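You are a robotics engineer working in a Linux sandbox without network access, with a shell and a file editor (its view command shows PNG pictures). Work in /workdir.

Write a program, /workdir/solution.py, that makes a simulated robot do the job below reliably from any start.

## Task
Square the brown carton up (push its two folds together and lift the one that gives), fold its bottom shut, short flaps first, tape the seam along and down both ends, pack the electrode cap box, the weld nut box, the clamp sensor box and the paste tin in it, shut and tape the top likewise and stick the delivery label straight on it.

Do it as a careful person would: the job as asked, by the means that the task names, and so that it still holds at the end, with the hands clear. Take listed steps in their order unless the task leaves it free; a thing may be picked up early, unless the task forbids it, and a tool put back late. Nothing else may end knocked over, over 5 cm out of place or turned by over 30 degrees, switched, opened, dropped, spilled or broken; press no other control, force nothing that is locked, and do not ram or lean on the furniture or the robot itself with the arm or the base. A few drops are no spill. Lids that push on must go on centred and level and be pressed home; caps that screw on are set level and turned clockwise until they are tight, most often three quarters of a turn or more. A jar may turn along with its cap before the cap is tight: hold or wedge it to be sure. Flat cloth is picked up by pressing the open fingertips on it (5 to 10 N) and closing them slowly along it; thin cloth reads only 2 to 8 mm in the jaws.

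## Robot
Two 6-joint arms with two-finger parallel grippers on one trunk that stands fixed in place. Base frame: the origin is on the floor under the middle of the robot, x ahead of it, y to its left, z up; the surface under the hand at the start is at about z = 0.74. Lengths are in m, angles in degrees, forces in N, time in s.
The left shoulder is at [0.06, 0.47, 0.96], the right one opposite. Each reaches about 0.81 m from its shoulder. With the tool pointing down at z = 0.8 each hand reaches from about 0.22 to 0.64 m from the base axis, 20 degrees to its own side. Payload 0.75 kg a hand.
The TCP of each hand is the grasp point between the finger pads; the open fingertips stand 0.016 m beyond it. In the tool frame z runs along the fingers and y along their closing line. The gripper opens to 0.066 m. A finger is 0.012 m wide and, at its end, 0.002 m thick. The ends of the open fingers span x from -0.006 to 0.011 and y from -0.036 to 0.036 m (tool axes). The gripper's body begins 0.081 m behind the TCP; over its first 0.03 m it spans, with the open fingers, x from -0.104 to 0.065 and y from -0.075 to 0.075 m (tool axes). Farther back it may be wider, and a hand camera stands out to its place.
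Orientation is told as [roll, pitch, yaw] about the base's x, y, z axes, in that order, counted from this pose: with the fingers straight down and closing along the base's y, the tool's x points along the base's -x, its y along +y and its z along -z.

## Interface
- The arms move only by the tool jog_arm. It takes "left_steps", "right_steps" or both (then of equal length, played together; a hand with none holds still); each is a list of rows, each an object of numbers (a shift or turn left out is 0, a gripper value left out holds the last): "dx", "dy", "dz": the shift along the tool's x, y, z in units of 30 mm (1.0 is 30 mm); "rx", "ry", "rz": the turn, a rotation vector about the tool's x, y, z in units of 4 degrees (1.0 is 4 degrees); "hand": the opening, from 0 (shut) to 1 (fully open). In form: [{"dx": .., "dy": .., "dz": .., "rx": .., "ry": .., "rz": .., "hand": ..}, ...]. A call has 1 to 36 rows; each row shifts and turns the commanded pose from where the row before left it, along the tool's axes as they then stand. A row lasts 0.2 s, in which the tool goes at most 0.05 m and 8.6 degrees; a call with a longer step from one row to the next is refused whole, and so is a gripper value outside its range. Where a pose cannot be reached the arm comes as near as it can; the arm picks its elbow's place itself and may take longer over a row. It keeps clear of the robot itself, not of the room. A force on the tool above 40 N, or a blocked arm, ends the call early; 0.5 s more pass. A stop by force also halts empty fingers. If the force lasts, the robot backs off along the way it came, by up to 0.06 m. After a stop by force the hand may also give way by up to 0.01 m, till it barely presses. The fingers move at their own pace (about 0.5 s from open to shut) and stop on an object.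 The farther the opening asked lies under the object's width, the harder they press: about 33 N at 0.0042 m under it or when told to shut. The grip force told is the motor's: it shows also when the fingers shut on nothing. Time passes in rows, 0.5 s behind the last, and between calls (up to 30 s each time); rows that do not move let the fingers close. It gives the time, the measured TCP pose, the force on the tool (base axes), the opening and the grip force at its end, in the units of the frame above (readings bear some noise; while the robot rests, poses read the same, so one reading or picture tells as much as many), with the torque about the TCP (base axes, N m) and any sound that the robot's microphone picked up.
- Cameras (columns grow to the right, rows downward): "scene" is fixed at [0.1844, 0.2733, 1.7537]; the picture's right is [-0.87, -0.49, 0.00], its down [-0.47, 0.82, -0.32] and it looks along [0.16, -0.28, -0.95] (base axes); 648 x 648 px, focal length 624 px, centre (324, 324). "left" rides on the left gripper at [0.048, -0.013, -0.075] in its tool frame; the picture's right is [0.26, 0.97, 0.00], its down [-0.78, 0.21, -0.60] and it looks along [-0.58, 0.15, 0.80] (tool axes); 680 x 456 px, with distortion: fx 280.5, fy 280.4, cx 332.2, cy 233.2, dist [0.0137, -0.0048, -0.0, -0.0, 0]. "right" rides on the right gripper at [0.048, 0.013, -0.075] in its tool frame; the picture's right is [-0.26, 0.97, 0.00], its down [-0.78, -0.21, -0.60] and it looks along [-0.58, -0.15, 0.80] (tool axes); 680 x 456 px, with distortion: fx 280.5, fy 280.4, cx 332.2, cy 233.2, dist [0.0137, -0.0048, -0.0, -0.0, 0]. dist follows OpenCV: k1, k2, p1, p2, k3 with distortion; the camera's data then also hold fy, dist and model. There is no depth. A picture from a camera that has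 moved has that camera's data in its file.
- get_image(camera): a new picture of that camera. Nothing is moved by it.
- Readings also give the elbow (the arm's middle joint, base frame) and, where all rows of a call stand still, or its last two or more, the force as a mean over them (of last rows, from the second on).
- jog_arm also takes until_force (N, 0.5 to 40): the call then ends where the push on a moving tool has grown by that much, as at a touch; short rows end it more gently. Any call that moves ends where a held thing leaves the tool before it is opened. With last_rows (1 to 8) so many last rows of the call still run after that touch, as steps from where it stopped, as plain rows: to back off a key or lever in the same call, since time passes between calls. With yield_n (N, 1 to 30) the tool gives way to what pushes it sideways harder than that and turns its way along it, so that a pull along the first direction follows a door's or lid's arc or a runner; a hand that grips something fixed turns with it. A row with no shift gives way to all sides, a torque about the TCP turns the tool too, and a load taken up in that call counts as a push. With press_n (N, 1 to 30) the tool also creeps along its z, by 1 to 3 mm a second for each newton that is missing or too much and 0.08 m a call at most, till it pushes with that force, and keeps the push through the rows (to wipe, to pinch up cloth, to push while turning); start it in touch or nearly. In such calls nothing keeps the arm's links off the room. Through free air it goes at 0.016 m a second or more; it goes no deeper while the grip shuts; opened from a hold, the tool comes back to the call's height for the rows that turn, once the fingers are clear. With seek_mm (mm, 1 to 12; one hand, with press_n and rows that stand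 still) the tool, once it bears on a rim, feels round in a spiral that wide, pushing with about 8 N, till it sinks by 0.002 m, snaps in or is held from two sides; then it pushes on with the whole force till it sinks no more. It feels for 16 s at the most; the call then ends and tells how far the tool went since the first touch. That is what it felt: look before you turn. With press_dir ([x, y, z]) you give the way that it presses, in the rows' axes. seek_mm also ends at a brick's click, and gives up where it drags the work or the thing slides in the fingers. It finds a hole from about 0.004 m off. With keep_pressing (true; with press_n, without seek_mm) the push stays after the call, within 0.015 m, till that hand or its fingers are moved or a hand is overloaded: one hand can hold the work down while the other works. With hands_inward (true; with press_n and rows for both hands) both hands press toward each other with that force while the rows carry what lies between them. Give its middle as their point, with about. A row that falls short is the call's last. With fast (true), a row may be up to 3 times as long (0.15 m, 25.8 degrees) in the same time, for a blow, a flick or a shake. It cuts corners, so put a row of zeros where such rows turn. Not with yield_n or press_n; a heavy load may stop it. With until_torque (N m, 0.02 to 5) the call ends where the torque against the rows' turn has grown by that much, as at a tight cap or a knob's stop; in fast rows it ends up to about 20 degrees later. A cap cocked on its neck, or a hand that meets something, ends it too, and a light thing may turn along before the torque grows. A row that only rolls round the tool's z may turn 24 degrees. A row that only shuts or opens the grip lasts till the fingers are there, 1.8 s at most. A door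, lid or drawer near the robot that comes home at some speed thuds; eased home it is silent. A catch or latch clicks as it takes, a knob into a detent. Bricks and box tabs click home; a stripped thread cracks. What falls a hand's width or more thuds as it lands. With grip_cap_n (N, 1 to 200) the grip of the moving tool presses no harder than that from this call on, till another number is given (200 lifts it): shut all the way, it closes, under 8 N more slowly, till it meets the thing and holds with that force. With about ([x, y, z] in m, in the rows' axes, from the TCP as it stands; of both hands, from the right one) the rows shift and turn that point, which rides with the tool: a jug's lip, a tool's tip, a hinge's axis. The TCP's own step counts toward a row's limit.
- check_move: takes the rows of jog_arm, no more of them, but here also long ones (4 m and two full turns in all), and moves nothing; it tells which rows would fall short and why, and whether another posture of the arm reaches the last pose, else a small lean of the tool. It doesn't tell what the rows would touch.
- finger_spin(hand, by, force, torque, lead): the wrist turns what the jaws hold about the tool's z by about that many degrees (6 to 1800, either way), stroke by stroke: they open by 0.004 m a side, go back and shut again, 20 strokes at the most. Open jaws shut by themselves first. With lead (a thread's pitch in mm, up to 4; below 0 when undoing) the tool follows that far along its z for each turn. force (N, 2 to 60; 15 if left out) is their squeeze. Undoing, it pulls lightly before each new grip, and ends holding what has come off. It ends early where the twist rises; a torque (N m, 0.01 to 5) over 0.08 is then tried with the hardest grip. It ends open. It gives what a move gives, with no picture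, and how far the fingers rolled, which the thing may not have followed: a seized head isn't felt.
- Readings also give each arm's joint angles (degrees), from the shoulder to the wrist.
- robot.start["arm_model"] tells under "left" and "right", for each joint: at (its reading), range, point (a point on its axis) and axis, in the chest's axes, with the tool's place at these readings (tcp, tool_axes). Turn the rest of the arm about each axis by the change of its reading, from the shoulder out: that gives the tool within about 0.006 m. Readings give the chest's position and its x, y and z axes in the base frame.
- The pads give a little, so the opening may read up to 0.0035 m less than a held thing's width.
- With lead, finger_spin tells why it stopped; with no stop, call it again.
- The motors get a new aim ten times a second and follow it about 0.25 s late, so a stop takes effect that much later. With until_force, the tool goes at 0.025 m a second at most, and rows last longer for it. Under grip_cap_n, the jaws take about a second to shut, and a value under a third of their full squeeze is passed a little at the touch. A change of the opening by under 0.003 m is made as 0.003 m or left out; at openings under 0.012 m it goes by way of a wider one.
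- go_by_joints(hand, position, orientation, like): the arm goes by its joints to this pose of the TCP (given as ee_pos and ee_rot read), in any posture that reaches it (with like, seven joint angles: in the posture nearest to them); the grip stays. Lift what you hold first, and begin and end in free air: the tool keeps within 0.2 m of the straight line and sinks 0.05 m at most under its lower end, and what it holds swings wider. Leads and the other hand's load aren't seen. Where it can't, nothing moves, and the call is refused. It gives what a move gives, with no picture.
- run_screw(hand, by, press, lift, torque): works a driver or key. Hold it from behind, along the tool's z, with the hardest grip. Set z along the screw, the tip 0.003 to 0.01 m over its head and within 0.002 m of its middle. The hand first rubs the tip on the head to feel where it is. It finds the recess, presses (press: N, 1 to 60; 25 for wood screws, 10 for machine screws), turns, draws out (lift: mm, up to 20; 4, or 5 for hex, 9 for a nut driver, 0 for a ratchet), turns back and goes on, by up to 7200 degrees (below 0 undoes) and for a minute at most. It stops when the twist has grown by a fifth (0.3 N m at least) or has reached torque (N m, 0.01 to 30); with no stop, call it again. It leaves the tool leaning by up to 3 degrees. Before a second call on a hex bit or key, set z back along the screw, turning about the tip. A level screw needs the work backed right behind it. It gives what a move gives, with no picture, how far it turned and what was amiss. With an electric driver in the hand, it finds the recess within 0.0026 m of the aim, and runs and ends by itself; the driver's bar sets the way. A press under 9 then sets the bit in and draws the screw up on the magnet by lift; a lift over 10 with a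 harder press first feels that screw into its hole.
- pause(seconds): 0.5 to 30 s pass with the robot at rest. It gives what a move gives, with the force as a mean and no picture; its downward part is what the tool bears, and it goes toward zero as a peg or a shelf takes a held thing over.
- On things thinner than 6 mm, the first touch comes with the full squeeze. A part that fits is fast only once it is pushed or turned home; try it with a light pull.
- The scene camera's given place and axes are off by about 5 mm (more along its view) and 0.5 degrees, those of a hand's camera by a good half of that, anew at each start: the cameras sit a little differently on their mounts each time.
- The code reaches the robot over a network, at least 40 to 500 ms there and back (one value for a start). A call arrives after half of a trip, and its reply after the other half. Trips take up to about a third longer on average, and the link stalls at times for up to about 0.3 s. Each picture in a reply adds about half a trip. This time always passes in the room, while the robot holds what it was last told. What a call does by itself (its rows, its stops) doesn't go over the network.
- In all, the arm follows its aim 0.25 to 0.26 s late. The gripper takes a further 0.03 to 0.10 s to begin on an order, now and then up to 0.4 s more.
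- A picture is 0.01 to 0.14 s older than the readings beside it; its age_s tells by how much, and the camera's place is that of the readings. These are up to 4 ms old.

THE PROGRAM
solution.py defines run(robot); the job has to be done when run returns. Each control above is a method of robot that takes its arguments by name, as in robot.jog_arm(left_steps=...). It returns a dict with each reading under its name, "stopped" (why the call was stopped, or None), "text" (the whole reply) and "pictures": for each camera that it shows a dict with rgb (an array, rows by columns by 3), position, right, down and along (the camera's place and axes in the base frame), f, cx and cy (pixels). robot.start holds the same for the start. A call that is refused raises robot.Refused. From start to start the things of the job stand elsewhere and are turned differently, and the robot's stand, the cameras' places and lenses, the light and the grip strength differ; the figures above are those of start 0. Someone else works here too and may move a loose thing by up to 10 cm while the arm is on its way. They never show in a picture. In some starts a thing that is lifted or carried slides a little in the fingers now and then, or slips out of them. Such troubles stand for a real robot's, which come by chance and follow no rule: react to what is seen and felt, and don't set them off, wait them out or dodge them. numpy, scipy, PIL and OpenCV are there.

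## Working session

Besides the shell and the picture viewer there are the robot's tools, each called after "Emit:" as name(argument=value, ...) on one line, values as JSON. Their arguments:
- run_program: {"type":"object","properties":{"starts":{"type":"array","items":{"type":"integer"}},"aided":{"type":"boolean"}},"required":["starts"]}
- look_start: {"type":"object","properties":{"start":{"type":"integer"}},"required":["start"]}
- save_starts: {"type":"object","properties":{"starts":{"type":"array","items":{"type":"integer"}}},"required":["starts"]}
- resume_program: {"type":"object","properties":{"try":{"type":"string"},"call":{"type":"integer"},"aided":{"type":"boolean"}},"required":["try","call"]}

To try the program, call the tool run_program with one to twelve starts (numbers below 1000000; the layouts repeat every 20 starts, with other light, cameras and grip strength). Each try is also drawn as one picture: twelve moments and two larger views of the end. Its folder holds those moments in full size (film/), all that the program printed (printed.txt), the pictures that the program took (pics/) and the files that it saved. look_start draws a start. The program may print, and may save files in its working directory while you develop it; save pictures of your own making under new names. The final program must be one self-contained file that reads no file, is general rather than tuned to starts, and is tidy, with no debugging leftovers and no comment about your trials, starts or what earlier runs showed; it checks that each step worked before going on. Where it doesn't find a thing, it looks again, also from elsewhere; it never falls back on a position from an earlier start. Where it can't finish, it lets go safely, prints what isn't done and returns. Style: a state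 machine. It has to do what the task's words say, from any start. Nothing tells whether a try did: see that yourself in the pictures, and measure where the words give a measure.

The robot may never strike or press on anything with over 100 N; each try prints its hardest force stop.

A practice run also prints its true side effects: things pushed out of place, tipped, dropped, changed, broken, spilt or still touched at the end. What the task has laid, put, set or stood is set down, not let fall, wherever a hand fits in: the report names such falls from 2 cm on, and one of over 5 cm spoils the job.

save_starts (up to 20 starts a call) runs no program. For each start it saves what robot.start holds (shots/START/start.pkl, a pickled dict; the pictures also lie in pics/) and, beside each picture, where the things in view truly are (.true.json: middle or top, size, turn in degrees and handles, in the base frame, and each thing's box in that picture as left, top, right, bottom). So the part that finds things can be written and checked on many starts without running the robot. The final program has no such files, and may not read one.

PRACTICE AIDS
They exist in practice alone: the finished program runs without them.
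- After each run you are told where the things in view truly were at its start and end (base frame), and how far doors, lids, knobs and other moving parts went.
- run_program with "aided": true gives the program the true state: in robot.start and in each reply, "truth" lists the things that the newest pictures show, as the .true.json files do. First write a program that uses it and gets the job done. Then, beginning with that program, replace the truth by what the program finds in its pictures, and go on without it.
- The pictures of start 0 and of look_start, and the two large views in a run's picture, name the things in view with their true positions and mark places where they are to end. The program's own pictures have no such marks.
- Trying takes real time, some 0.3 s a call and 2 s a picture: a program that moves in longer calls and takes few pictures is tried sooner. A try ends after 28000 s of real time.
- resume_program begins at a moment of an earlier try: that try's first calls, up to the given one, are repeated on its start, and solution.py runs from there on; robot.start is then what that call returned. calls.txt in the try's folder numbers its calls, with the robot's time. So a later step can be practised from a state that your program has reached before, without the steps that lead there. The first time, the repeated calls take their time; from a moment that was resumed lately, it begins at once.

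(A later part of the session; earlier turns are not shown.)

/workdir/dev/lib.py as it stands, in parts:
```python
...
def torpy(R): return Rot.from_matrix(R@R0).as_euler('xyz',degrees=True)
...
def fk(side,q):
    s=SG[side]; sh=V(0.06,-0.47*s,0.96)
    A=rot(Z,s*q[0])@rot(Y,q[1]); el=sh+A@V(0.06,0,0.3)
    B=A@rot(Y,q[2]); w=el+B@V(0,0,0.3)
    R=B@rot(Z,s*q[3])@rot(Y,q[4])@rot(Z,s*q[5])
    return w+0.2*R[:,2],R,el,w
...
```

Emit:
run_program(starts=[3])

```text
start 3: the program ran to its end; ended at 130 s after 69 calls; force stops 0; side effects: none; picture: runs/025_start3/film.png
truly, at the start (base frame, m): brown carton middle [0.498, -0.149, 0.742], turned -102.0 degrees; electrode cap box middle [0.34, 0.07, 0.754], turned -29.0 degrees; brown carton inside top [0.455, -0.139, 0.828], turned -102.0 degrees; weld nut box middle [0.461, 0.052, 0.759], turned 93.0 degrees; clamp sensor box middle [0.491, 0.183, 0.757], turned -98.0 degrees; paste tin middle [0.407, 0.206, 0.758], turned 131.0 degrees; delivery label middle [0.65, 0.08, 0.815], turned -78.0 degrees; brown carton left bottom flap middle [0.418, -0.095, 0.749], turned to 0.0 degrees (shut 90.0, open 0.0); brown carton front bottom flap middle [0.406, -0.129, 0.742], turned to 0.0 degrees (shut 90.0, open 0.0); brown carton back bottom flap middle [0.37, -0.295, 0.752], turned to 0.0 degrees (shut 90.0, open 0.0); brown carton left wall middle [0.506, -0.114, 0.749], turned to 2.0 degrees (shut 90.0, open 0.0); brown carton back wall middle [0.462, -0.315, 0.752], turned to 178.0 degrees (shut 90.0, open 0.0); brown carton left top flap middle [0.593, -0.133, 0.749], turned to 0.0 degrees (shut 90.0, open 0.0); brown carton front top flap middle [0.59, -0.169, 0.742], turned to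 0.0 degrees (shut 90.0, open 0.0); brown carton back top flap middle [0.554, -0.335, 0.752], turned to 0.0 degrees (shut 90.0, open 0.0); label feeder middle [0.676, 0.085, 0.777], turned -78.0 degrees
truly, at the end (base frame, m): brown carton middle [0.498, -0.149, 0.742], turned -102.0 degrees; electrode cap box middle [0.34, 0.07, 0.754], turned -29.0 degrees; brown carton inside top [0.455, -0.139, 0.828], turned -102.0 degrees; weld nut box middle [0.461, 0.052, 0.759], turned 93.0 degrees; clamp sensor box middle [0.491, 0.183, 0.757], turned -98.0 degrees; paste tin middle [0.407, 0.206, 0.758], turned 131.0 degrees; delivery label middle [0.65, 0.08, 0.815], turned -78.0 degrees; red tape gun middle [0.453, -0.571, 0.769], turned 5.0 degrees; brown carton left bottom flap middle [0.418, -0.095, 0.749], turned to 0.0 degrees (shut 90.0, open 0.0); brown carton front bottom flap middle [0.406, -0.129, 0.742], turned to 0.0 degrees (shut 90.0, open 0.0); brown carton left wall middle [0.506, -0.114, 0.749], turned to 2.0 degrees (shut 90.0, open 0.0); brown carton right wall middle [0.455, -0.349, 0.745], turned to 2.0 degrees (shut 90.0, open 0.0); brown carton right top flap middle [0.543, -0.368, 0.745], turned to -0.0 degrees (shut 90.0, open 0.0); brown carton back wall middle [0.462, -0.315, 0.752], turned to 178.0 degrees (shut 90.0, open 0.0); brown carton left top flap middle [0.593, -0.133, 0.749], turned to 0.0 degrees (shut 90.0, open 0.0); brown carton back bottom flap middle [0.37, -0.295, 0.752], turned to 0.0 degrees (shut 90.0, open 0.0)
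truly, parts that move: brown carton left bottom flap turns from 90 (shut) to 0 (open) degrees: 0 at the start, 0 to 0 on the way, 0 at the end; brown carton front bottom flap turns from 90 (shut) to 0 (open) degrees: 0 at the start, 0 to 0 on the way, 0 at the end; brown carton back bottom flap turns from 90 (shut) to 0 (open) degrees: 0 at the start, 0 to 0 on the way, 0 at the end; brown carton left wall turns from 90 (shut) to 0 (open) degrees: 2 at the start, 2 to 2 on the way, 2 at the end; brown carton back wall turns from 90 (shut) to 0 (open) degrees: 178 at the start, 178 to 178 on the way, 178 at the end; brown carton left top flap turns from 90 (shut) to 0 (open) degrees: 0 at the start, 0 to 0 on the way, 0 at the end; brown carton front top flap turns from 90 (shut) to 0 (open) degrees: 0 at the start, 0 to 0 on the way, 0 at the end; brown carton back top flap turns from 90 (shut) to 0 (open) degrees: 0 at the start, 0 to 0 on the way, 0 at the end
left dt 1.0 [ 0.   0.2  0.3 -0.1 -0.2  0. ] [-0.   0.3  0.2 -0.1 -0.2 -0.1]
right dt 1.1 [0.  0.2 0.  0.  0.  0. ] [ 0.   0.4 -0.1  0.  -0.  -0.1]
[ 0.1  0.6  0.7 -0.1  0.3 -0.3]
left dt 1.1999999999999886 [ 0.   0.   0.   0.  -0.3  0.2] [ 0.1  0.6  0.7 -0.1  0.  -0.1]
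[-0.3  1.4  0.2 -0.1  0.4  0.1]
right dt 1.0999999999999943 [ 0.   0.   0.   0.  -0.1  0. ] [-0.3  1.4  0.2 -0.1  0.3  0.1]
```

```bash
cd /workdir/dev; python3 fric.py 025
```

```text
5_start3 left T [-1.1  0.6 -0.1  0.   0.1 -0.1] fr [0.09 0.04 0.57 0.26 0.27 0.17] g [ 0.    -0.196 -0.037 -0.609 -0.393 -0.834] fg [-0.     0.108 -0.066 -0.081 -0.087  0.237] 
    res [0.16 0.21 0.26 0.23 0.22 0.25] mm [1.3 1.  1.5] G [-0.  -9.6 -4.1  0.  -0.5 -0.1] [ 0.  -3.7 -2.3  0.6  0.4  0.1]
5_start3 right T [ 0.2  0.1 -0.   0.1  0.  -0.1] fr [0.16 0.38 0.52 0.3  0.23 0.05] g [ 0.    -0.162 -0.086 -0.809 -0.167 -0.803] fg [ 0.     0.047 -0.017 -0.215  0.121  2.794] 
    res [0.12 0.17 0.16 0.16 0.16 0.21] mm [0.8 0.7 1. ] G [-0.  -6.6 -3.8  0.1 -0.3 -0.1] [ 0.  -3.  -1.6  0.6  0.6  0.1]
```

```bash
mkdir -p /workdir/src; cd /workdir/src; cat > 10_math.py <<'E'
import cv2
import numpy as np
from scipy import sparse
from scipy.optimize import least_squares
from scipy.sparse.linalg import spsolve

X, Y, Z = np.eye(3)
TABLE = 0.74
SIDES = {"left": -1.0, "right": 1.0}


class Failed(Exception):
    """A step did not work."""


# ---------------------------------------------------------------- geometry

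def vec(*values):
    return np.array(values, float)


def norm(v):
    return float(np.linalg.norm(v))


def unit(v):
    return np.asarray(v, float) / norm(v)


def cosd(angle):
    return np.cos(np.radians(angle))


def sind(angle):
    return np.sin(np.radians(angle))


def wrap(angle, period=360.0):
    return (angle + period / 2) % period - period / 2


def heading(v):
    return float(np.degrees(np.arctan2(v[1], v[0])))


def turn(rotvec):
    """Rotation matrix of a rotation vector in degrees."""
    return cv2.Rodrigues(np.radians(np.asarray(rotvec, float)))[0]


def rotvec(rotation):
    return np.degrees(cv2.Rodrigues(np.ascontiguousarray(rotation))[0].ravel())


def axes_zx(z, x):
    z = unit(z)
    x = unit(x - z * (x @ z))
    return np.column_stack([x, np.cross(z, x), z])


def axes_zy(z, y):
    z = unit(z)
    y = unit(y - z * (y @ z))
    return np.column_stack([np.cross(y, z), y, z])


class Pose:
    """A place p and axes R. pose @ pose chains two, pose(point) maps points."""

    def __init__(self, p=(0, 0, 0), R=np.eye(3)):
        self.p = np.array(p, float)
        self.R = np.array(R, float)

    def __matmul__(self, other):
        return Pose(self.p + self.R @ other.p, self.R @ other.R)

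    def __call__(self, *points):
        points = np.asarray(points[0] if len(points) == 1 else points, float)
        return points @ self.R.T + self.p

    def __add__(self, shift):
        return Pose(self.p + shift, self.R)

    def inverse(self):
        return Pose(-self.R.T @ self.p, self.R.T)

    def toward(self, other, part):
        return Pose(self.p + part * (other.p - self.p), self.R @ turn(part * rotvec(self.R.T @ other.R)))

    def gap(self, other):
        """Distance and angle to another pose."""
        return norm(other.p - self.p), norm(rotvec(self.R.T @ other.R))


def level(p, yaw):
    return Pose(p, turn(yaw * Z))


DOWN = np.diag([-1.0, 1.0, -1.0])
FINGERTIP = vec(0, 0, 0.016)
FULL_OPENING = 0.066


def tool_at(point, R, held=FINGERTIP):
    """The tool pose with axes R that puts the tool's point `held` at `point`."""
    return Pose(np.asarray(point, float) - R @ held, R)


def from_euler(angles):
    roll, pitch, yaw = angles
    return turn(yaw * Z) @ turn(pitch * Y) @ turn(roll * X) @ DOWN


def to_euler(R):
    M = R @ DOWN
    return np.degrees([np.arctan2(M[2, 1], M[2, 2]), -np.arcsin(np.clip(M[2, 0], -1, 1)),
                       np.arctan2(M[1, 0], M[0, 0])])
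E
cat > 20_arms.py <<'E'


# ---------------------------------------------------------------- arms

UPPER_ARM, FOREARM, HAND = vec(0.06, 0, 0.3), 0.3, 0.2
JOINT_RANGE = np.array([[-165, 165], [-98, 67], [17, 173], [-168, 168], [-98, 112], [-168, 168]], float)
FRICTION = vec(0.11, 0.12, 0.36, 0.22, 0.22, 0.16)
FRICTION_PER_NM = vec(0, 0.08, 0, 0, 0, 0)
SAG_PER_NM = vec(0, 0.18, 0.06, 0.7, 0.3, 0.8)


def shoulder(side):
    return vec(0.06, -0.47 * SIDES[side], 0.96)


def chain(side, q):
    """Tool pose, and a point on each joint's axis with that axis."""
    s = SIDES[side]
    base = turn(s * q[0] * Z)
    upper = base @ turn(q[1] * Y)
    fore = base @ turn((q[1] + q[2]) * Y)
    elbow = shoulder(side) + upper @ UPPER_ARM
    wrist = elbow + FOREARM * fore[:, 2]
    rolled = fore @ turn(s * q[3] * Z)
    R = rolled @ turn(q[4] * Y) @ turn(s * q[5] * Z)
    points = np.array([shoulder(side), shoulder(side), elbow, wrist, wrist, wrist])
    axes = np.array([s * Z, base[:, 1], base[:, 1], s * fore[:, 2], rolled[:, 1], s * R[:, 2]])
    return Pose(wrist + HAND * R[:, 2], R), points, axes


def forward(side, q):
    return chain(side, q)[0]


def inverse(side, pose, near=None):
    """Joint angles for a tool pose (nearest to `near`, else with the wrist bent down), or None."""
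    s = SIDES[side]
    w = pose.p - HAND * pose.R[:, 2] - shoulder(side)
    a, b = norm(UPPER_ARM), FOREARM
    cosine = (w @ w - a * a - b * b) / (2 * a * b)
    if abs(cosine) > 1:
        return None
    bend, crank = np.degrees(np.arccos(cosine)), heading(UPPER_ARM[[2, 0]])
    lean = heading((w[2], np.hypot(w[0], w[1]))) - heading((a + b * cosine, b * sind(bend))) - crank
    M = (turn(heading(w) * Z) @ turn((lean + bend + crank) * Y)).T @ pose.R
    pitch = np.degrees(np.arccos(np.clip(M[2, 2], -1, 1)))
    roll, spin = heading(M[:2, 2]), heading((-M[2, 0], M[2, 1]))
    options = [vec(s * heading(w), lean, bend + crank, s * wrap(roll + flip), sign * pitch, s * wrap(spin + flip))
               for flip, sign in ((0, 1), (180, -1))]
    q = options[0] if near is None else min(options, key=lambda q: np.abs(q - near).sum())
    return q if np.all(q >= JOINT_RANGE[:, 0]) and np.all(q <= JOINT_RANGE[:, 1]) else None


def weight_torques(side, q, load=(0.0, (0, 0, 0))):
    """The torque of the arm's and its load's weight about each joint."""
    tool, points, axes = chain(side, q)
    masses = [(2, 0.8, (points[1] + points[2]) / 2), (3, 0.9, (points[2] + points[3]) / 2),
              (6, 0.75, tool(-0.015, 0, -0.105)), (6, load[0], tool(load[1]))]
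    torques = np.zeros(6)
    for joints, mass, centre in masses:
        arm = centre - points[:joints]
        torques[:joints] += 9.81 * mass * (axes[:joints, 1] * arm[:, 0] - axes[:joints, 0] * arm[:, 1])
    return torques


class Arm:
    """One arm. Poses are true ones: the joints' zero errors, sag and friction are allowed for."""

    def __init__(self, side):
        self.side = side
        self.zero = np.zeros(6)
        self.load = (0.0, (0, 0, 0))
        self.trim = np.zeros(6)
        self.lead = np.zeros(6)

    def read(self, reply):
        self.angles = np.delete(np.array(reply[self.side + "_joint angles"], float), 2)
        self.reading = Pose(reply[self.side + "_ee_pos"], from_euler(reply[self.side + "_ee_rot"]))
        self.force = np.array(reply[self.side + "_wrist_force"], float)
        self.width = float(reply[self.side + "_width"])

    @property
    def pose(self):
        return forward(self.side, self.angles + self.zero)

    @property
    def goal(self):
        return forward(self.side, self.q)

    def take_measured(self):
        """The robot has set its command to where the arm is."""
        self.sent = self.reading
        self.lead, self.trim = np.zeros(6), np.zeros(6)
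        self.q = self.angles + self.zero

    def command_for(self, q):
        """Step the goal to q; gives the joint angles to ask for so that the arm gets there."""
        self.lead = np.clip(self.lead + (q - self.q) / 0.2, -1, 1)
        self.q = q
        torques = weight_torques(self.side, q, self.load)
        friction = FRICTION + FRICTION_PER_NM * np.abs(torques)
        return q - self.zero + self.trim - SAG_PER_NM * torques + self.lead * friction

    def line(self, start, poses):
        path = [start]
        for pose in poses:
            q = inverse(self.side, pose, path[-1])
            if q is None or np.abs(q - path[-1]).max() > 60:
                raise Failed(f"the {self.side} arm cannot follow its path")
            path.append(q)
        return path[1:]


class Arms:
    """Both arms, moved together through jog_arm."""

    def __init__(self, robot):
        self.robot = robot
        self.left, self.right = Arm("left"), Arm("right")
        self.arms = {"left": self.left, "right": self.right}
        self.note(robot.start)
        for arm in self.arms.values():
            arm.take_measured()

    def __getitem__(self, side):
        return self.arms[side]

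    def note(self, reply):
        self.reply = reply
        for arm in self.arms.values():
            arm.read(reply)

    def anchor(self, side):
        """Give a free arm its goal as an absolute pose, so that later steps count from a known place."""
        arm = self[side]
        q = arm.command_for(arm.q)
        arm.sent = forward(side, q)
        self.note(self.robot.go_by_joints(hand=side, position=arm.sent.p.tolist(),
                                          orientation=to_euler(arm.sent.R).tolist(),
                                          like=np.insert(q, 2, 0).tolist()))

    def play(self, paths, openings=None, **options):
        """Run joint paths of equal length. Gives the reason of a stop, or None."""
        openings = openings or {}
        count = len(next(iter(paths.values())))
        rows, goals = {side: [] for side in paths}, []
        sent = {side: self[side].sent for side in paths}
        for i in range(count):
            targets = {side: forward(side, self[side].command_for(path[i])) for side, path in paths.items()}
            gaps = [sent[side].gap(targets[side]) for side in paths]
            parts = int(np.ceil(max(max(d / 0.048, a / 8.3, 1e-6) for d, a in gaps)))
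            for k in range(parts):
                for side in paths:
                    before = sent[side]
                    sent[side] = before.toward(targets[side], 1 / (parts - k))
                    step = before.inverse() @ sent[side]
                    row = dict(zip(("dx", "dy", "dz", "rx", "ry", "rz"),
                                   (*(step.p / 0.03).tolist(), *(rotvec(step.R) / 4).tolist())))
                    if side in openings:
                        width = np.broadcast_to(openings[side], count)[i]
                        row["hand"] = float(np.clip(width / FULL_OPENING, 0, 1))
                    rows[side].append(row)
                goals.append(dict(sent))
        for first in range(0, len(goals), 36):
            steps = {side + "_steps": rows[side][first:first + 36] for side in paths}
            self.note(self.robot.jog_arm(**steps, **options))
            for side in paths:
                self[side].sent = goals[first:first + 36][-1][side]
            if self.reply["stopped"]:
                for arm in self.arms.values():
                    arm.take_measured()
                return self.reply["stopped"]
        return None

    def move(self, left=None, right=None, step=0.03, swing=7.0, rows=1, openings=None, about=FINGERTIP, **options):
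        """Straight moves of the tool's point `about` through a pose or a list of poses for each hand."""
        legs = {side: poses if isinstance(poses, list) else [poses]
                for side, poses in (("left", left), ("right", right)) if poses is not None}
        point, back = Pose(about), Pose(-np.asarray(about))
        at = {side: self[side].goal @ point for side in legs}
        poses = {side: [] for side in legs}
        for k in range(max(map(len, legs.values()))):
            to = {side: way[min(k, len(way) - 1)] @ point for side, way in legs.items()}
            gaps = [at[side].gap(to[side]) for side in legs]
            count = max(rows, *(int(np.ceil(max(d / step, a / swing) - 1e-6)) for d, a in gaps))
            for side in legs:
                poses[side] += [at[side].toward(to[side], i / count) @ back for i in range(1, count + 1)]
            at = to
        return self.play({side: self[side].line(self[side].q, poses[side]) for side in legs}, openings, **options)

    def travel(self, left=None, right=None, openings=None):
        """Free moves in which the joints turn evenly."""
        ends = {side: inverse(side, pose) for side, pose in (("left", left), ("right", right)) if pose is not None}
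        if any(q is None for q in ends.values()):
            raise Failed("a pose is out of reach")
        count = 1
        for side, q in ends.items():
            samples = [forward(side, self[side].q + (q - self[side].q) * k / 8) for k in range(9)]
            gaps = [a.gap(b) for a, b in zip(samples, samples[1:])]
            count = max(count, *(int(np.ceil(8 * max(d / 0.04, a / 7.5))) for d, a in gaps),
                        int(np.abs(q - self[side].q).max() / 12))
        return self.play({side: list(np.linspace(self[side].q, q, count + 1)[1:]) for side, q in ends.items()},
                         openings)

    def grip(self, side, width, **options):
        row = {"hand": float(np.clip(width / FULL_OPENING, 0, 1))}
        self.note(self.robot.jog_arm(**{side + "_steps": [row]}, **options))
E
cd ../dev; cat > hooks.py <<'E'


import pickle,copy,glob,json
np.set_printoptions(precision=4,suppress=True,linewidth=200)
V=vec
ZERO={7:{'left':V(-0.3,0.1,0.1,0.7,0.7,-0.2),'right':V(-0.9,-0.1,0.2,2.9,0.4,-3.6)},5:{'left':V(-1.3,-0.7,0,5.1,0.1,-1.3),'right':V(-0.5,-0.4,0.1,0.4,1.5,-1.8)}}
class DA(Arms):
    def __init__(s,robot,start,frm=None):
        s.T={}; s.hist=[]; s.mem={}; Arms.__init__(s,robot)
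        for a in SIDES: s[a].zero=ZERO[start][a]; s[a].take_measured()
        if frm:
            s.hist=[h for h in pickle.load(open(glob.glob('/workdir/runs/%03d_start%d/state.pkl'%(frm,start))[0],'rb')) if h[0]<=robot.start['time']+1e-6]
            for a in SIDES:
                for k,v in s.hist[-1][1][a].items(): setattr(s[a],k,Pose(*v) if k=='sent' else copy.deepcopy(v))
            s.mem=copy.deepcopy(s.hist[-1][2])
        else:
            for a in SIDES: s.anchor(a)
    def keep(s):
        s.hist.append(copy.deepcopy((s.reply['time'],{a:dict(sent=(s[a].sent.p,s[a].sent.R),q=s[a].q,lead=s[a].lead,trim=s[a].trim,load=s[a].load) for a in SIDES},s.mem))); pickle.dump(s.hist,open('state.pkl','wb'))
    def tr(s,r):
        if 'truth' in r: s.T={t['name'].replace('brown carton ',''):t for t in r['truth']}
    def note(s,r):
        Arms.note(s,r); s.tr(r)
        t=[l for l in r.get('text','').split('\n') if l and not l.startswith(('left_','right_','chest','time','truth')) and 'allow a turn' not in l]
        if t and r is not s.robot.start: print('  NOTE',' | '.join(t)[:300])
    def play(s,*a,**k):
        r=Arms.play(s,*a,**k); s.keep(); return r
    def anchor(s,a): Arms.anchor(s,a); s.keep()
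    def pics(s,n=None,cams='s'):
        for c in('scene','right','left'):
            if c[0] in cams:
                r=s.robot.get_image(camera=c); s.tr(r); p=r['pictures'][c]
                if n:
                    cv2.imwrite('%s_%s.png'%(n,c[0]),p['rgb'][:,:,::-1]); pickle.dump((p,{k:v for k,v in s.reply.items() if k not in('pictures','text')},r.get('truth')),open('%s_%s.pkl'%(n,c[0]),'wb'))
    def box(s):
        for a,b in (('left wall','right wall'),('brown carton','back wall')):
            if a in s.T and b in s.T: return (np.array(s.T[a]['centre'])+s.T[b]['centre'])/2
    def st(s,tag='',arms='lr'):
        t='%s t%.0f'%(tag,s.reply['time'])
        for a in SIDES:
            if a[0] in arms: t+=' %s e%s r%s F%s'%(a[0].upper(),((s[a].pose.p-s[a].goal.p)*1000).round().astype(int).tolist(),rotvec(s[a].pose.R@s[a].goal.R.T).round().astype(int).tolist(),s[a].force.round().astype(int).tolist())
        c=s.T.get('brown carton',{}); b=s.box(); t+=' box%s %s %s'%(None if b is None else (b*1000).round().astype(int).tolist(),c.get('yaw'),c.get('tilt'))
        for k,u in sorted(s.T.items()):
            if 'now' in u and abs(u['now'])>1.5 and k!='back wall' and not(k=='right wall' and 'left wall' in s.T): w=k.split(); t+=' %s%s:%.0f'%({'back':'K'}.get(w[0],w[0][0].upper()),w[1][0],u['now'])
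        print(t.replace(', ',','))
def lean(side,t,roll=0):
    s=SIDES[side]; return axes_zx(V(0,s*sind(t),-cosd(t)),V(0,-s*cosd(t),-sind(t)))@turn(roll*Z)
E
cat > mk2.sh <<'E'
#!/bin/bash
cd /workdir; cat src/10_math.py src/20_arms.py dev/hooks.py dev/$1 > solution.py; python3 -m py_compile solution.py
E
chmod +x mk2.sh; cat ../src/10_math.py ../src/20_arms.py hooks.py > core.py; python3 - <<'E'
from core import *
import lib
q=V(20,10,100,30,60,-40)
for a in SIDES:
    print(np.abs(forward(a,q).p-lib.fk(a,q)[0]).max(), inverse(a,forward(a,q)), weight_torques(a,q), to_euler(forward(a,q).R), lib.torpy(forward(a,q).R))
c=V(0.35,-0.19,0.845)
for a,t0,r0 in (('left',60,0),('right',90,90),('right',90,-90)):
    s=SIDES[a]
    print(a,r0,inverse(a,tool_at(c-s*Y*0.12,lean(a,t0,r0))).round(), [(lambda q: None if q is None else q.round())(inverse(a,tool_at(c-s*Y*0.12+0.08*Z,turn(k*Y)@lean(a,90,r0)))) for k in (0,90,180,-90,-180)], lean(a,90,r0)[:,0].round())
E
```

```text
5.551115123125783e-17 [ 20.  10. 100.  30.  60. -40.] [ 0.      5.7971  3.5612 -0.3223  0.1514  0.0319] [-18.2487 -22.7563 -43.3273] [-18.2487 -22.7563 -43.3273]
5.551115123125783e-17 [ 20.  10. 100.  30.  60. -40.] [ 0.      5.7971  3.5612 -0.3223  0.1514  0.0319] [ 18.2487 -22.7563  43.3273] [ 18.2487 -22.7563  43.3273]
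left 0 [  51.   39.   93.   99.   34. -123.] [array([  48.,   40.,   99.,  130.,   61., -150.]), array([ 48.,  40.,  99., 130.,  61., -60.]), array([ 48.,  40.,  99., 130.,  61.,  30.]), array([ 48.,  40.,  99., 130.,  61., 120.]), array([ 48.,  40.,  99., 130.,  61.,  30.])] [ 0.  0. -1.]
right 90 [-11.  42. 128.  79.  92. -81.] [array([-11.,  26., 133.,  80.,  94., -69.]), array([-11.,  26., 133.,  80.,  94.,  21.]), array([-11.,  26., 133.,  80.,  94., 111.]), array([ -11.,   26.,  133.,   80.,   94., -159.]), array([-11.,  26., 133.,  80.,  94., 111.])] [-1. -0. -0.]
right -90 [-11.  42. 128.  79.  92.  99.] [array([-11.,  26., 133.,  80.,  94., 111.]), array([ -11.,   26.,  133.,   80.,   94., -159.]), array([-11.,  26., 133.,  80.,  94., -69.]), array([-11.,  26., 133.,  80.,  94.,  21.]), array([-11.,  26., 133.,  80.,  94., -69.])] [ 1. -0. -0.]
```

```bash
cd /workdir; ls; ls dev src runs; cat src/10_math.py
```

```text
__pycache__
dev
pics
runs
shots
solution.py
src
start0
v
dev:
core.py
e1.py
e10.py
e2.py
e2b.py
e3.py
e4.py
e5.py
e6.py
e7.py
e8.py
e9.py
fit.py
fit2.py
fric.py
hooks.py
lay.py
lib.py
mk.sh
mk2.sh
mont.py
ov.py
sfm.py
two.sh

runs:
002_start7
003_start7
004_start7
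005_start4
006_start5
006_start7
007_start7
008_start7
009_start7
010_start7
011_start7
012_start7
013_start7
014_start7
015_start7
016_start7
017_start7
018_start7
019_start7
020_start7
021_start7
022_start7
023_start7
024_start3
024_start7
025_start3

src:
10_math.py
20_arms.py
import cv2
import numpy as np
from scipy import sparse
from scipy.optimize import least_squares
from scipy.sparse.linalg import spsolve

X, Y, Z = np.eye(3)
TABLE = 0.74
SIDES = {"left": -1.0, "right": 1.0}


class Failed(Exception):
    """A step did not work."""


# ---------------------------------------------------------------- geometry

def vec(*values):
    return np.array(values, float)


def norm(v):
    return float(np.linalg.norm(v))


def unit(v):
    return np.asarray(v, float) / norm(v)


def cosd(angle):
    return np.cos(np.radians(angle))


def sind(angle):
    return np.sin(np.radians(angle))


def wrap(angle, period=360.0):
    return (angle + period / 2) % period - period / 2


def heading(v):
    return float(np.degrees(np.arctan2(v[1], v[0])))


def turn(rotvec):
    """Rotation matrix of a rotation vector in degrees."""
    return cv2.Rodrigues(np.radians(np.asarray(rotvec, float)))[0]


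def rotvec(rotation):
    return np.degrees(cv2.Rodrigues(np.ascontiguousarray(rotation))[0].ravel())


def axes_zx(z, x):
    z = unit(z)
    x = unit(x - z * (x @ z))
    return np.column_stack([x, np.cross(z, x), z])


def axes_zy(z, y):
    z = unit(z)
    y = unit(y - z * (y @ z))
    return np.column_stack([np.cross(y, z), y, z])


class Pose:
    """A place p and axes R. pose @ pose chains two, pose(point) maps points."""

    def __init__(self, p=(0, 0, 0), R=np.eye(3)):
        self.p = np.array(p, float)
        self.R = np.array(R, float)

    def __matmul__(self, other):
        return Pose(self.p + self.R @ other.p, self.R @ other.R)

    def __call__(self, *points):
        points = np.asarray(points[0] if len(points) == 1 else points, float)
        return points @ self.R.T + self.p

    def __add__(self, shift):
        return Pose(self.p + shift, self.R)

    def inverse(self):
        return Pose(-self.R.T @ self.p, self.R.T)

    def toward(self, other, part):
        return Pose(self.p + part * (other.p - self.p), self.R @ turn(part * rotvec(self.R.T @ other.R)))

    def gap(self, other):
        """Distance and angle to another pose."""
        return norm(other.p - self.p), norm(rotvec(self.R.T @ other.R))


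def level(p, yaw):
    return Pose(p, turn(yaw * Z))


DOWN = np.diag([-1.0, 1.0, -1.0])
FINGERTIP = vec(0, 0, 0.016)
FULL_OPENING = 0.066


def tool_at(point, R, held=FINGERTIP):
    """The tool pose with axes R that puts the tool's point `held` at `point`."""
    return Pose(np.asarray(point, float) - R @ held, R)


def from_euler(angles):
    roll, pitch, yaw = angles
    return turn(yaw * Z) @ turn(pitch * Y) @ turn(roll * X) @ DOWN


def to_euler(R):
    M = R @ DOWN
    return np.degrees([np.arctan2(M[2, 1], M[2, 2]), -np.arcsin(np.clip(M[2, 0], -1, 1)),
                       np.arctan2(M[1, 0], M[0, 0])])
```

```bash
cd /workdir; cat src/20_arms.py; cat dev/hooks.py; cat dev/mk2.sh; cat dev/two.sh; cat dev/mont.py
```

```text
# ---------------------------------------------------------------- arms

UPPER_ARM, FOREARM, HAND = vec(0.06, 0, 0.3), 0.3, 0.2
JOINT_RANGE = np.array([[-165, 165], [-98, 67], [17, 173], [-168, 168], [-98, 112], [-168, 168]], float)
FRICTION = vec(0.11, 0.12, 0.36, 0.22, 0.22, 0.16)
FRICTION_PER_NM = vec(0, 0.08, 0, 0, 0, 0)
SAG_PER_NM = vec(0, 0.18, 0.06, 0.7, 0.3, 0.8)


def shoulder(side):
    return vec(0.06, -0.47 * SIDES[side], 0.96)


def chain(side, q):
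    """Tool pose, and a point on each joint's axis with that axis."""
    s = SIDES[side]
    base = turn(s * q[0] * Z)
    upper = base @ turn(q[1] * Y)
    fore = base @ turn((q[1] + q[2]) * Y)
    elbow = shoulder(side) + upper @ UPPER_ARM
    wrist = elbow + FOREARM * fore[:, 2]
    rolled = fore @ turn(s * q[3] * Z)
    R = rolled @ turn(q[4] * Y) @ turn(s * q[5] * Z)
    points = np.array([shoulder(side), shoulder(side), elbow, wrist, wrist, wrist])
    axes = np.array([s * Z, base[:, 1], base[:, 1], s * fore[:, 2], rolled[:, 1], s * R[:, 2]])
    return Pose(wrist + HAND * R[:, 2], R), points, axes


def forward(side, q):
    return chain(side, q)[0]


def inverse(side, pose, near=None):
    """Joint angles for a tool pose (nearest to `near`, else with the wrist bent down), or None."""
    s = SIDES[side]
    w = pose.p - HAND * pose.R[:, 2] - shoulder(side)
    a, b = norm(UPPER_ARM), FOREARM
    cosine = (w @ w - a * a - b * b) / (2 * a * b)
    if abs(cosine) > 1:
        return None
    bend, crank = np.degrees(np.arccos(cosine)), heading(UPPER_ARM[[2, 0]])
    lean = heading((w[2], np.hypot(w[0], w[1]))) - heading((a + b * cosine, b * sind(bend))) - crank
    M = (turn(heading(w) * Z) @ turn((lean + bend + crank) * Y)).T @ pose.R
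    pitch = np.degrees(np.arccos(np.clip(M[2, 2], -1, 1)))
    roll, spin = heading(M[:2, 2]), heading((-M[2, 0], M[2, 1]))
    options = [vec(s * heading(w), lean, bend + crank, s * wrap(roll + flip), sign * pitch, s * wrap(spin + flip))
               for flip, sign in ((0, 1), (180, -1))]
    q = options[0] if near is None else min(options, key=lambda q: np.abs(q - near).sum())
    return q if np.all(q >= JOINT_RANGE[:, 0]) and np.all(q <= JOINT_RANGE[:, 1]) else None


def weight_torques(side, q, load=(0.0, (0, 0, 0))):
    """The torque of the arm's and its load's weight about each joint."""
    tool, points, axes = chain(side, q)
    masses = [(2, 0.8, (points[1] + points[2]) / 2), (3, 0.9, (points[2] + points[3]) / 2),
              (6, 0.75, tool(-0.015, 0, -0.105)), (6, load[0], tool(load[1]))]
    torques = np.zeros(6)
    for joints, mass, centre in masses:
        arm = centre - points[:joints]
        torques[:joints] += 9.81 * mass * (axes[:joints, 1] * arm[:, 0] - axes[:joints, 0] * arm[:, 1])
    return torques


class Arm:
    """One arm. Poses are true ones: the joints' zero errors, sag and friction are allowed for."""

    def __init__(self, side):
        self.side = side
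        self.zero = np.zeros(6)
        self.load = (0.0, (0, 0, 0))
        self.trim = np.zeros(6)
        self.lead = np.zeros(6)

    def read(self, reply):
        self.angles = np.delete(np.array(reply[self.side + "_joint angles"], float), 2)
        self.reading = Pose(reply[self.side + "_ee_pos"], from_euler(reply[self.side + "_ee_rot"]))
        self.force = np.array(reply[self.side + "_wrist_force"], float)
        self.width = float(reply[self.side + "_width"])

    @property
    def pose(self):
        return forward(self.side, self.angles + self.zero)

    @property
    def goal(self):
        return forward(self.side, self.q)

    def take_measured(self):
        """The robot has set its command to where the arm is."""
        self.sent = self.reading
        self.lead, self.trim = np.zeros(6), np.zeros(6)
        self.q = self.angles + self.zero

    def command_for(self, q):
        """Step the goal to q; gives the joint angles to ask for so that the arm gets there."""
        self.lead = np.clip(self.lead + (q - self.q) / 0.2, -1, 1)
        self.q = q
        torques = weight_torques(self.side, q, self.load)
        friction = FRICTION + FRICTION_PER_NM * np.abs(torques)
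        return q - self.zero + self.trim - SAG_PER_NM * torques + self.lead * friction

    def line(self, start, poses):
        path = [start]
        for pose in poses:
            q = inverse(self.side, pose, path[-1])
            if q is None or np.abs(q - path[-1]).max() > 60:
                raise Failed(f"the {self.side} arm cannot follow its path")
            path.append(q)
        return path[1:]


class Arms:
    """Both arms, moved together through jog_arm."""

    def __init__(self, robot):
        self.robot = robot
        self.left, self.right = Arm("left"), Arm("right")
        self.arms = {"left": self.left, "right": self.right}
        self.note(robot.start)
        for arm in self.arms.values():
            arm.take_measured()

    def __getitem__(self, side):
        return self.arms[side]

    def note(self, reply):
        self.reply = reply
        for arm in self.arms.values():
            arm.read(reply)

    def anchor(self, side):
        """Give a free arm its goal as an absolute pose, so that later steps count from a known place."""
        arm = self[side]
        q = arm.command_for(arm.q)
        arm.sent = forward(side, q)
        self.note(self.robot.go_by_joints(hand=side, position=arm.sent.p.tolist(),
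                                          orientation=to_euler(arm.sent.R).tolist(),
                                          like=np.insert(q, 2, 0).tolist()))

    def play(self, paths, openings=None, **options):
        """Run joint paths of equal length. Gives the reason of a stop, or None."""
        openings = openings or {}
        count = len(next(iter(paths.values())))
        rows, goals = {side: [] for side in paths}, []
        sent = {side: self[side].sent for side in paths}
        for i in range(count):
            targets = {side: forward(side, self[side].command_for(path[i])) for side, path in paths.items()}
            gaps = [sent[side].gap(targets[side]) for side in paths]
            parts = int(np.ceil(max(max(d / 0.048, a / 8.3, 1e-6) for d, a in gaps)))
            for k in range(parts):
                for side in paths:
                    before = sent[side]
                    sent[side] = before.toward(targets[side], 1 / (parts - k))
                    step = before.inverse() @ sent[side]
                    row = dict(zip(("dx", "dy", "dz", "rx", "ry", "rz"),
                                   (*(step.p / 0.03).tolist(), *(rotvec(step.R) / 4).tolist())))
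                    if side in openings:
                        width = np.broadcast_to(openings[side], count)[i]
                        row["hand"] = float(np.clip(width / FULL_OPENING, 0, 1))
                    rows[side].append(row)
                goals.append(dict(sent))
        for first in range(0, len(goals), 36):
            steps = {side + "_steps": rows[side][first:first + 36] for side in paths}
            self.note(self.robot.jog_arm(**steps, **options))
            for side in paths:
                self[side].sent = goals[first:first + 36][-1][side]
            if self.reply["stopped"]:
                for arm in self.arms.values():
                    arm.take_measured()
                return self.reply["stopped"]
        return None

    def move(self, left=None, right=None, step=0.03, swing=7.0, rows=1, openings=None, about=FINGERTIP, **options):
        """Straight moves of the tool's point `about` through a pose or a list of poses for each hand."""
        legs = {side: poses if isinstance(poses, list) else [poses]
                for side, poses in (("left", left), ("right", right)) if poses is not None}
        point, back = Pose(about), Pose(-np.asarray(about))
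        at = {side: self[side].goal @ point for side in legs}
        poses = {side: [] for side in legs}
        for k in range(max(map(len, legs.values()))):
            to = {side: way[min(k, len(way) - 1)] @ point for side, way in legs.items()}
            gaps = [at[side].gap(to[side]) for side in legs]
            count = max(rows, *(int(np.ceil(max(d / step, a / swing) - 1e-6)) for d, a in gaps))
            for side in legs:
                poses[side] += [at[side].toward(to[side], i / count) @ back for i in range(1, count + 1)]
            at = to
        return self.play({side: self[side].line(self[side].q, poses[side]) for side in legs}, openings, **options)

    def travel(self, left=None, right=None, openings=None):
        """Free moves in which the joints turn evenly."""
        ends = {side: inverse(side, pose) for side, pose in (("left", left), ("right", right)) if pose is not None}
        if any(q is None for q in ends.values()):
            raise Failed("a pose is out of reach")
        count = 1
        for side, q in ends.items():
            samples = [forward(side, self[side].q + (q - self[side].q) * k / 8) for k in range(9)]
            gaps = [a.gap(b) for a, b in zip(samples, samples[1:])]
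            count = max(count, *(int(np.ceil(8 * max(d / 0.04, a / 7.5))) for d, a in gaps),
                        int(np.abs(q - self[side].q).max() / 12))
        return self.play({side: list(np.linspace(self[side].q, q, count + 1)[1:]) for side, q in ends.items()},
                         openings)

    def grip(self, side, width, **options):
        row = {"hand": float(np.clip(width / FULL_OPENING, 0, 1))}
        self.note(self.robot.jog_arm(**{side + "_steps": [row]}, **options))


import pickle,copy,glob,json
np.set_printoptions(precision=4,suppress=True,linewidth=200)
V=vec
ZERO={7:{'left':V(-0.3,0.1,0.1,0.7,0.7,-0.2),'right':V(-0.9,-0.1,0.2,2.9,0.4,-3.6)},5:{'left':V(-1.3,-0.7,0,5.1,0.1,-1.3),'right':V(-0.5,-0.4,0.1,0.4,1.5,-1.8)}}
class DA(Arms):
    def __init__(s,robot,start,frm=None):
        s.T={}; s.hist=[]; s.mem={}; Arms.__init__(s,robot)
        for a in SIDES: s[a].zero=ZERO[start][a]; s[a].take_measured()
        if frm:
            s.hist=[h for h in pickle.load(open(glob.glob('/workdir/runs/%03d_start%d/state.pkl'%(frm,start))[0],'rb')) if h[0]<=robot.start['time']+1e-6]
            for a in SIDES:
                for k,v in s.hist[-1][1][a].items(): setattr(s[a],k,Pose(*v) if k=='sent' else copy.deepcopy(v))
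            s.mem=copy.deepcopy(s.hist[-1][2])
        else:
            for a in SIDES: s.anchor(a)
    def keep(s):
        s.hist.append(copy.deepcopy((s.reply['time'],{a:dict(sent=(s[a].sent.p,s[a].sent.R),q=s[a].q,lead=s[a].lead,trim=s[a].trim,load=s[a].load) for a in SIDES},s.mem))); pickle.dump(s.hist,open('state.pkl','wb'))
    def tr(s,r):
        if 'truth' in r: s.T={t['name'].replace('brown carton ',''):t for t in r['truth']}
    def note(s,r):
        Arms.note(s,r); s.tr(r)
        t=[l for l in r.get('text','').split('\n') if l and not l.startswith(('left_','right_','chest','time','truth')) and 'allow a turn' not in l]
        if t and r is not s.robot.start: print('  NOTE',' | '.join(t)[:300])
    def play(s,*a,**k):
        r=Arms.play(s,*a,**k); s.keep(); return r
    def anchor(s,a): Arms.anchor(s,a); s.keep()
    def pics(s,n=None,cams='s'):
        for c in('scene','right','left'):
            if c[0] in cams:
                r=s.robot.get_image(camera=c); s.tr(r); p=r['pictures'][c]
                if n:
                    cv2.imwrite('%s_%s.png'%(n,c[0]),p['rgb'][:,:,::-1]); pickle.dump((p,{k:v for k,v in s.reply.items() if k not in('pictures','text')},r.get('truth')),open('%s_%s.pkl'%(n,c[0]),'wb'))
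    def box(s):
        for a,b in (('left wall','right wall'),('brown carton','back wall')):
            if a in s.T and b in s.T: return (np.array(s.T[a]['centre'])+s.T[b]['centre'])/2
    def st(s,tag='',arms='lr'):
        t='%s t%.0f'%(tag,s.reply['time'])
        for a in SIDES:
            if a[0] in arms: t+=' %s e%s r%s F%s'%(a[0].upper(),((s[a].pose.p-s[a].goal.p)*1000).round().astype(int).tolist(),rotvec(s[a].pose.R@s[a].goal.R.T).round().astype(int).tolist(),s[a].force.round().astype(int).tolist())
        c=s.T.get('brown carton',{}); b=s.box(); t+=' box%s %s %s'%(None if b is None else (b*1000).round().astype(int).tolist(),c.get('yaw'),c.get('tilt'))
        for k,u in sorted(s.T.items()):
            if 'now' in u and abs(u['now'])>1.5 and k!='back wall' and not(k=='right wall' and 'left wall' in s.T): w=k.split(); t+=' %s%s:%.0f'%({'back':'K'}.get(w[0],w[0][0].upper()),w[1][0],u['now'])
        print(t.replace(', ',','))
def lean(side,t,roll=0):
    s=SIDES[side]; return axes_zx(V(0,s*sind(t),-cosd(t)),V(0,-s*cosd(t),-sind(t)))@turn(roll*Z)
#!/bin/bash
cd /workdir; cat src/10_math.py src/20_arms.py dev/hooks.py dev/$1 > solution.py; python3 -m py_compile solution.py
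#!/bin/bash
# two.sh run  crop1 crop2 : left pictures over scene pictures
cd /workdir; R=$(ls -d runs/$1_*); rm -f v/a.png
python3 - "$R" "$2" "$3" "${4:-l}" "${5:-s}" <<'P'
import sys,glob,cv2,numpy as np
R=sys.argv[1]; rows=[]
for crop,c in ((sys.argv[2],sys.argv[4]),(sys.argv[3],sys.argv[5])):
    l,t,r,b=map(int,crop.split(',')); F=sorted(glob.glob(R+'/*_%s.png'%c)); ims=[]
    for f in F:
        im=cv2.imread(f)[t:b,l:r].copy(); cv2.putText(im,f.split('/')[-1][:-4],(3,16),0,0.6,(0,255,255),2); ims.append(im)
    n=max(1,min(len(ims),int(1900/(r-l))))
    for i in range(0,len(ims),n):
        g=ims[i:i+n]; g+=[g[0]*0]*(n-len(g)); im=np.hstack(g); rows.append(im)
W=max(r.shape[1] for r in rows); im=np.vstack([np.pad(r,((0,0),(0,W-r.shape[1]),(0,0))) for r in rows]); s=min(1,1600/W,1300/im.shape[0])
cv2.imwrite('v/a.png',cv2.resize(im,None,fx=s,fy=s,interpolation=cv2.INTER_AREA))
P
import sys,glob
from PIL import Image
# usage: mont.py cols scale files...   (file may be name:l,t,r,b)
cols=int(sys.argv[1]); sc=float(sys.argv[2]); ims=[]
for f in sys.argv[3:]:
    c=None
    if ':' in f: f,c=f.split(':'); c=tuple(map(int,c.split(',')))
    for g in sorted(glob.glob(f)):
        im=Image.open(g).convert('RGB')
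        if c: im=im.crop(c)
        ims.append(im.resize((int(im.width*sc),int(im.height*sc)),Image.LANCZOS))
w=max(i.width for i in ims); h=max(i.height for i in ims)
M=Image.new('RGB',(w*min(cols,len(ims)),h*((len(ims)+cols-1)//cols)))
for k,i in enumerate(ims): M.paste(i,((k%cols)*w,(k//cols)*h))
M.save('/workdir/v/a.png')
```

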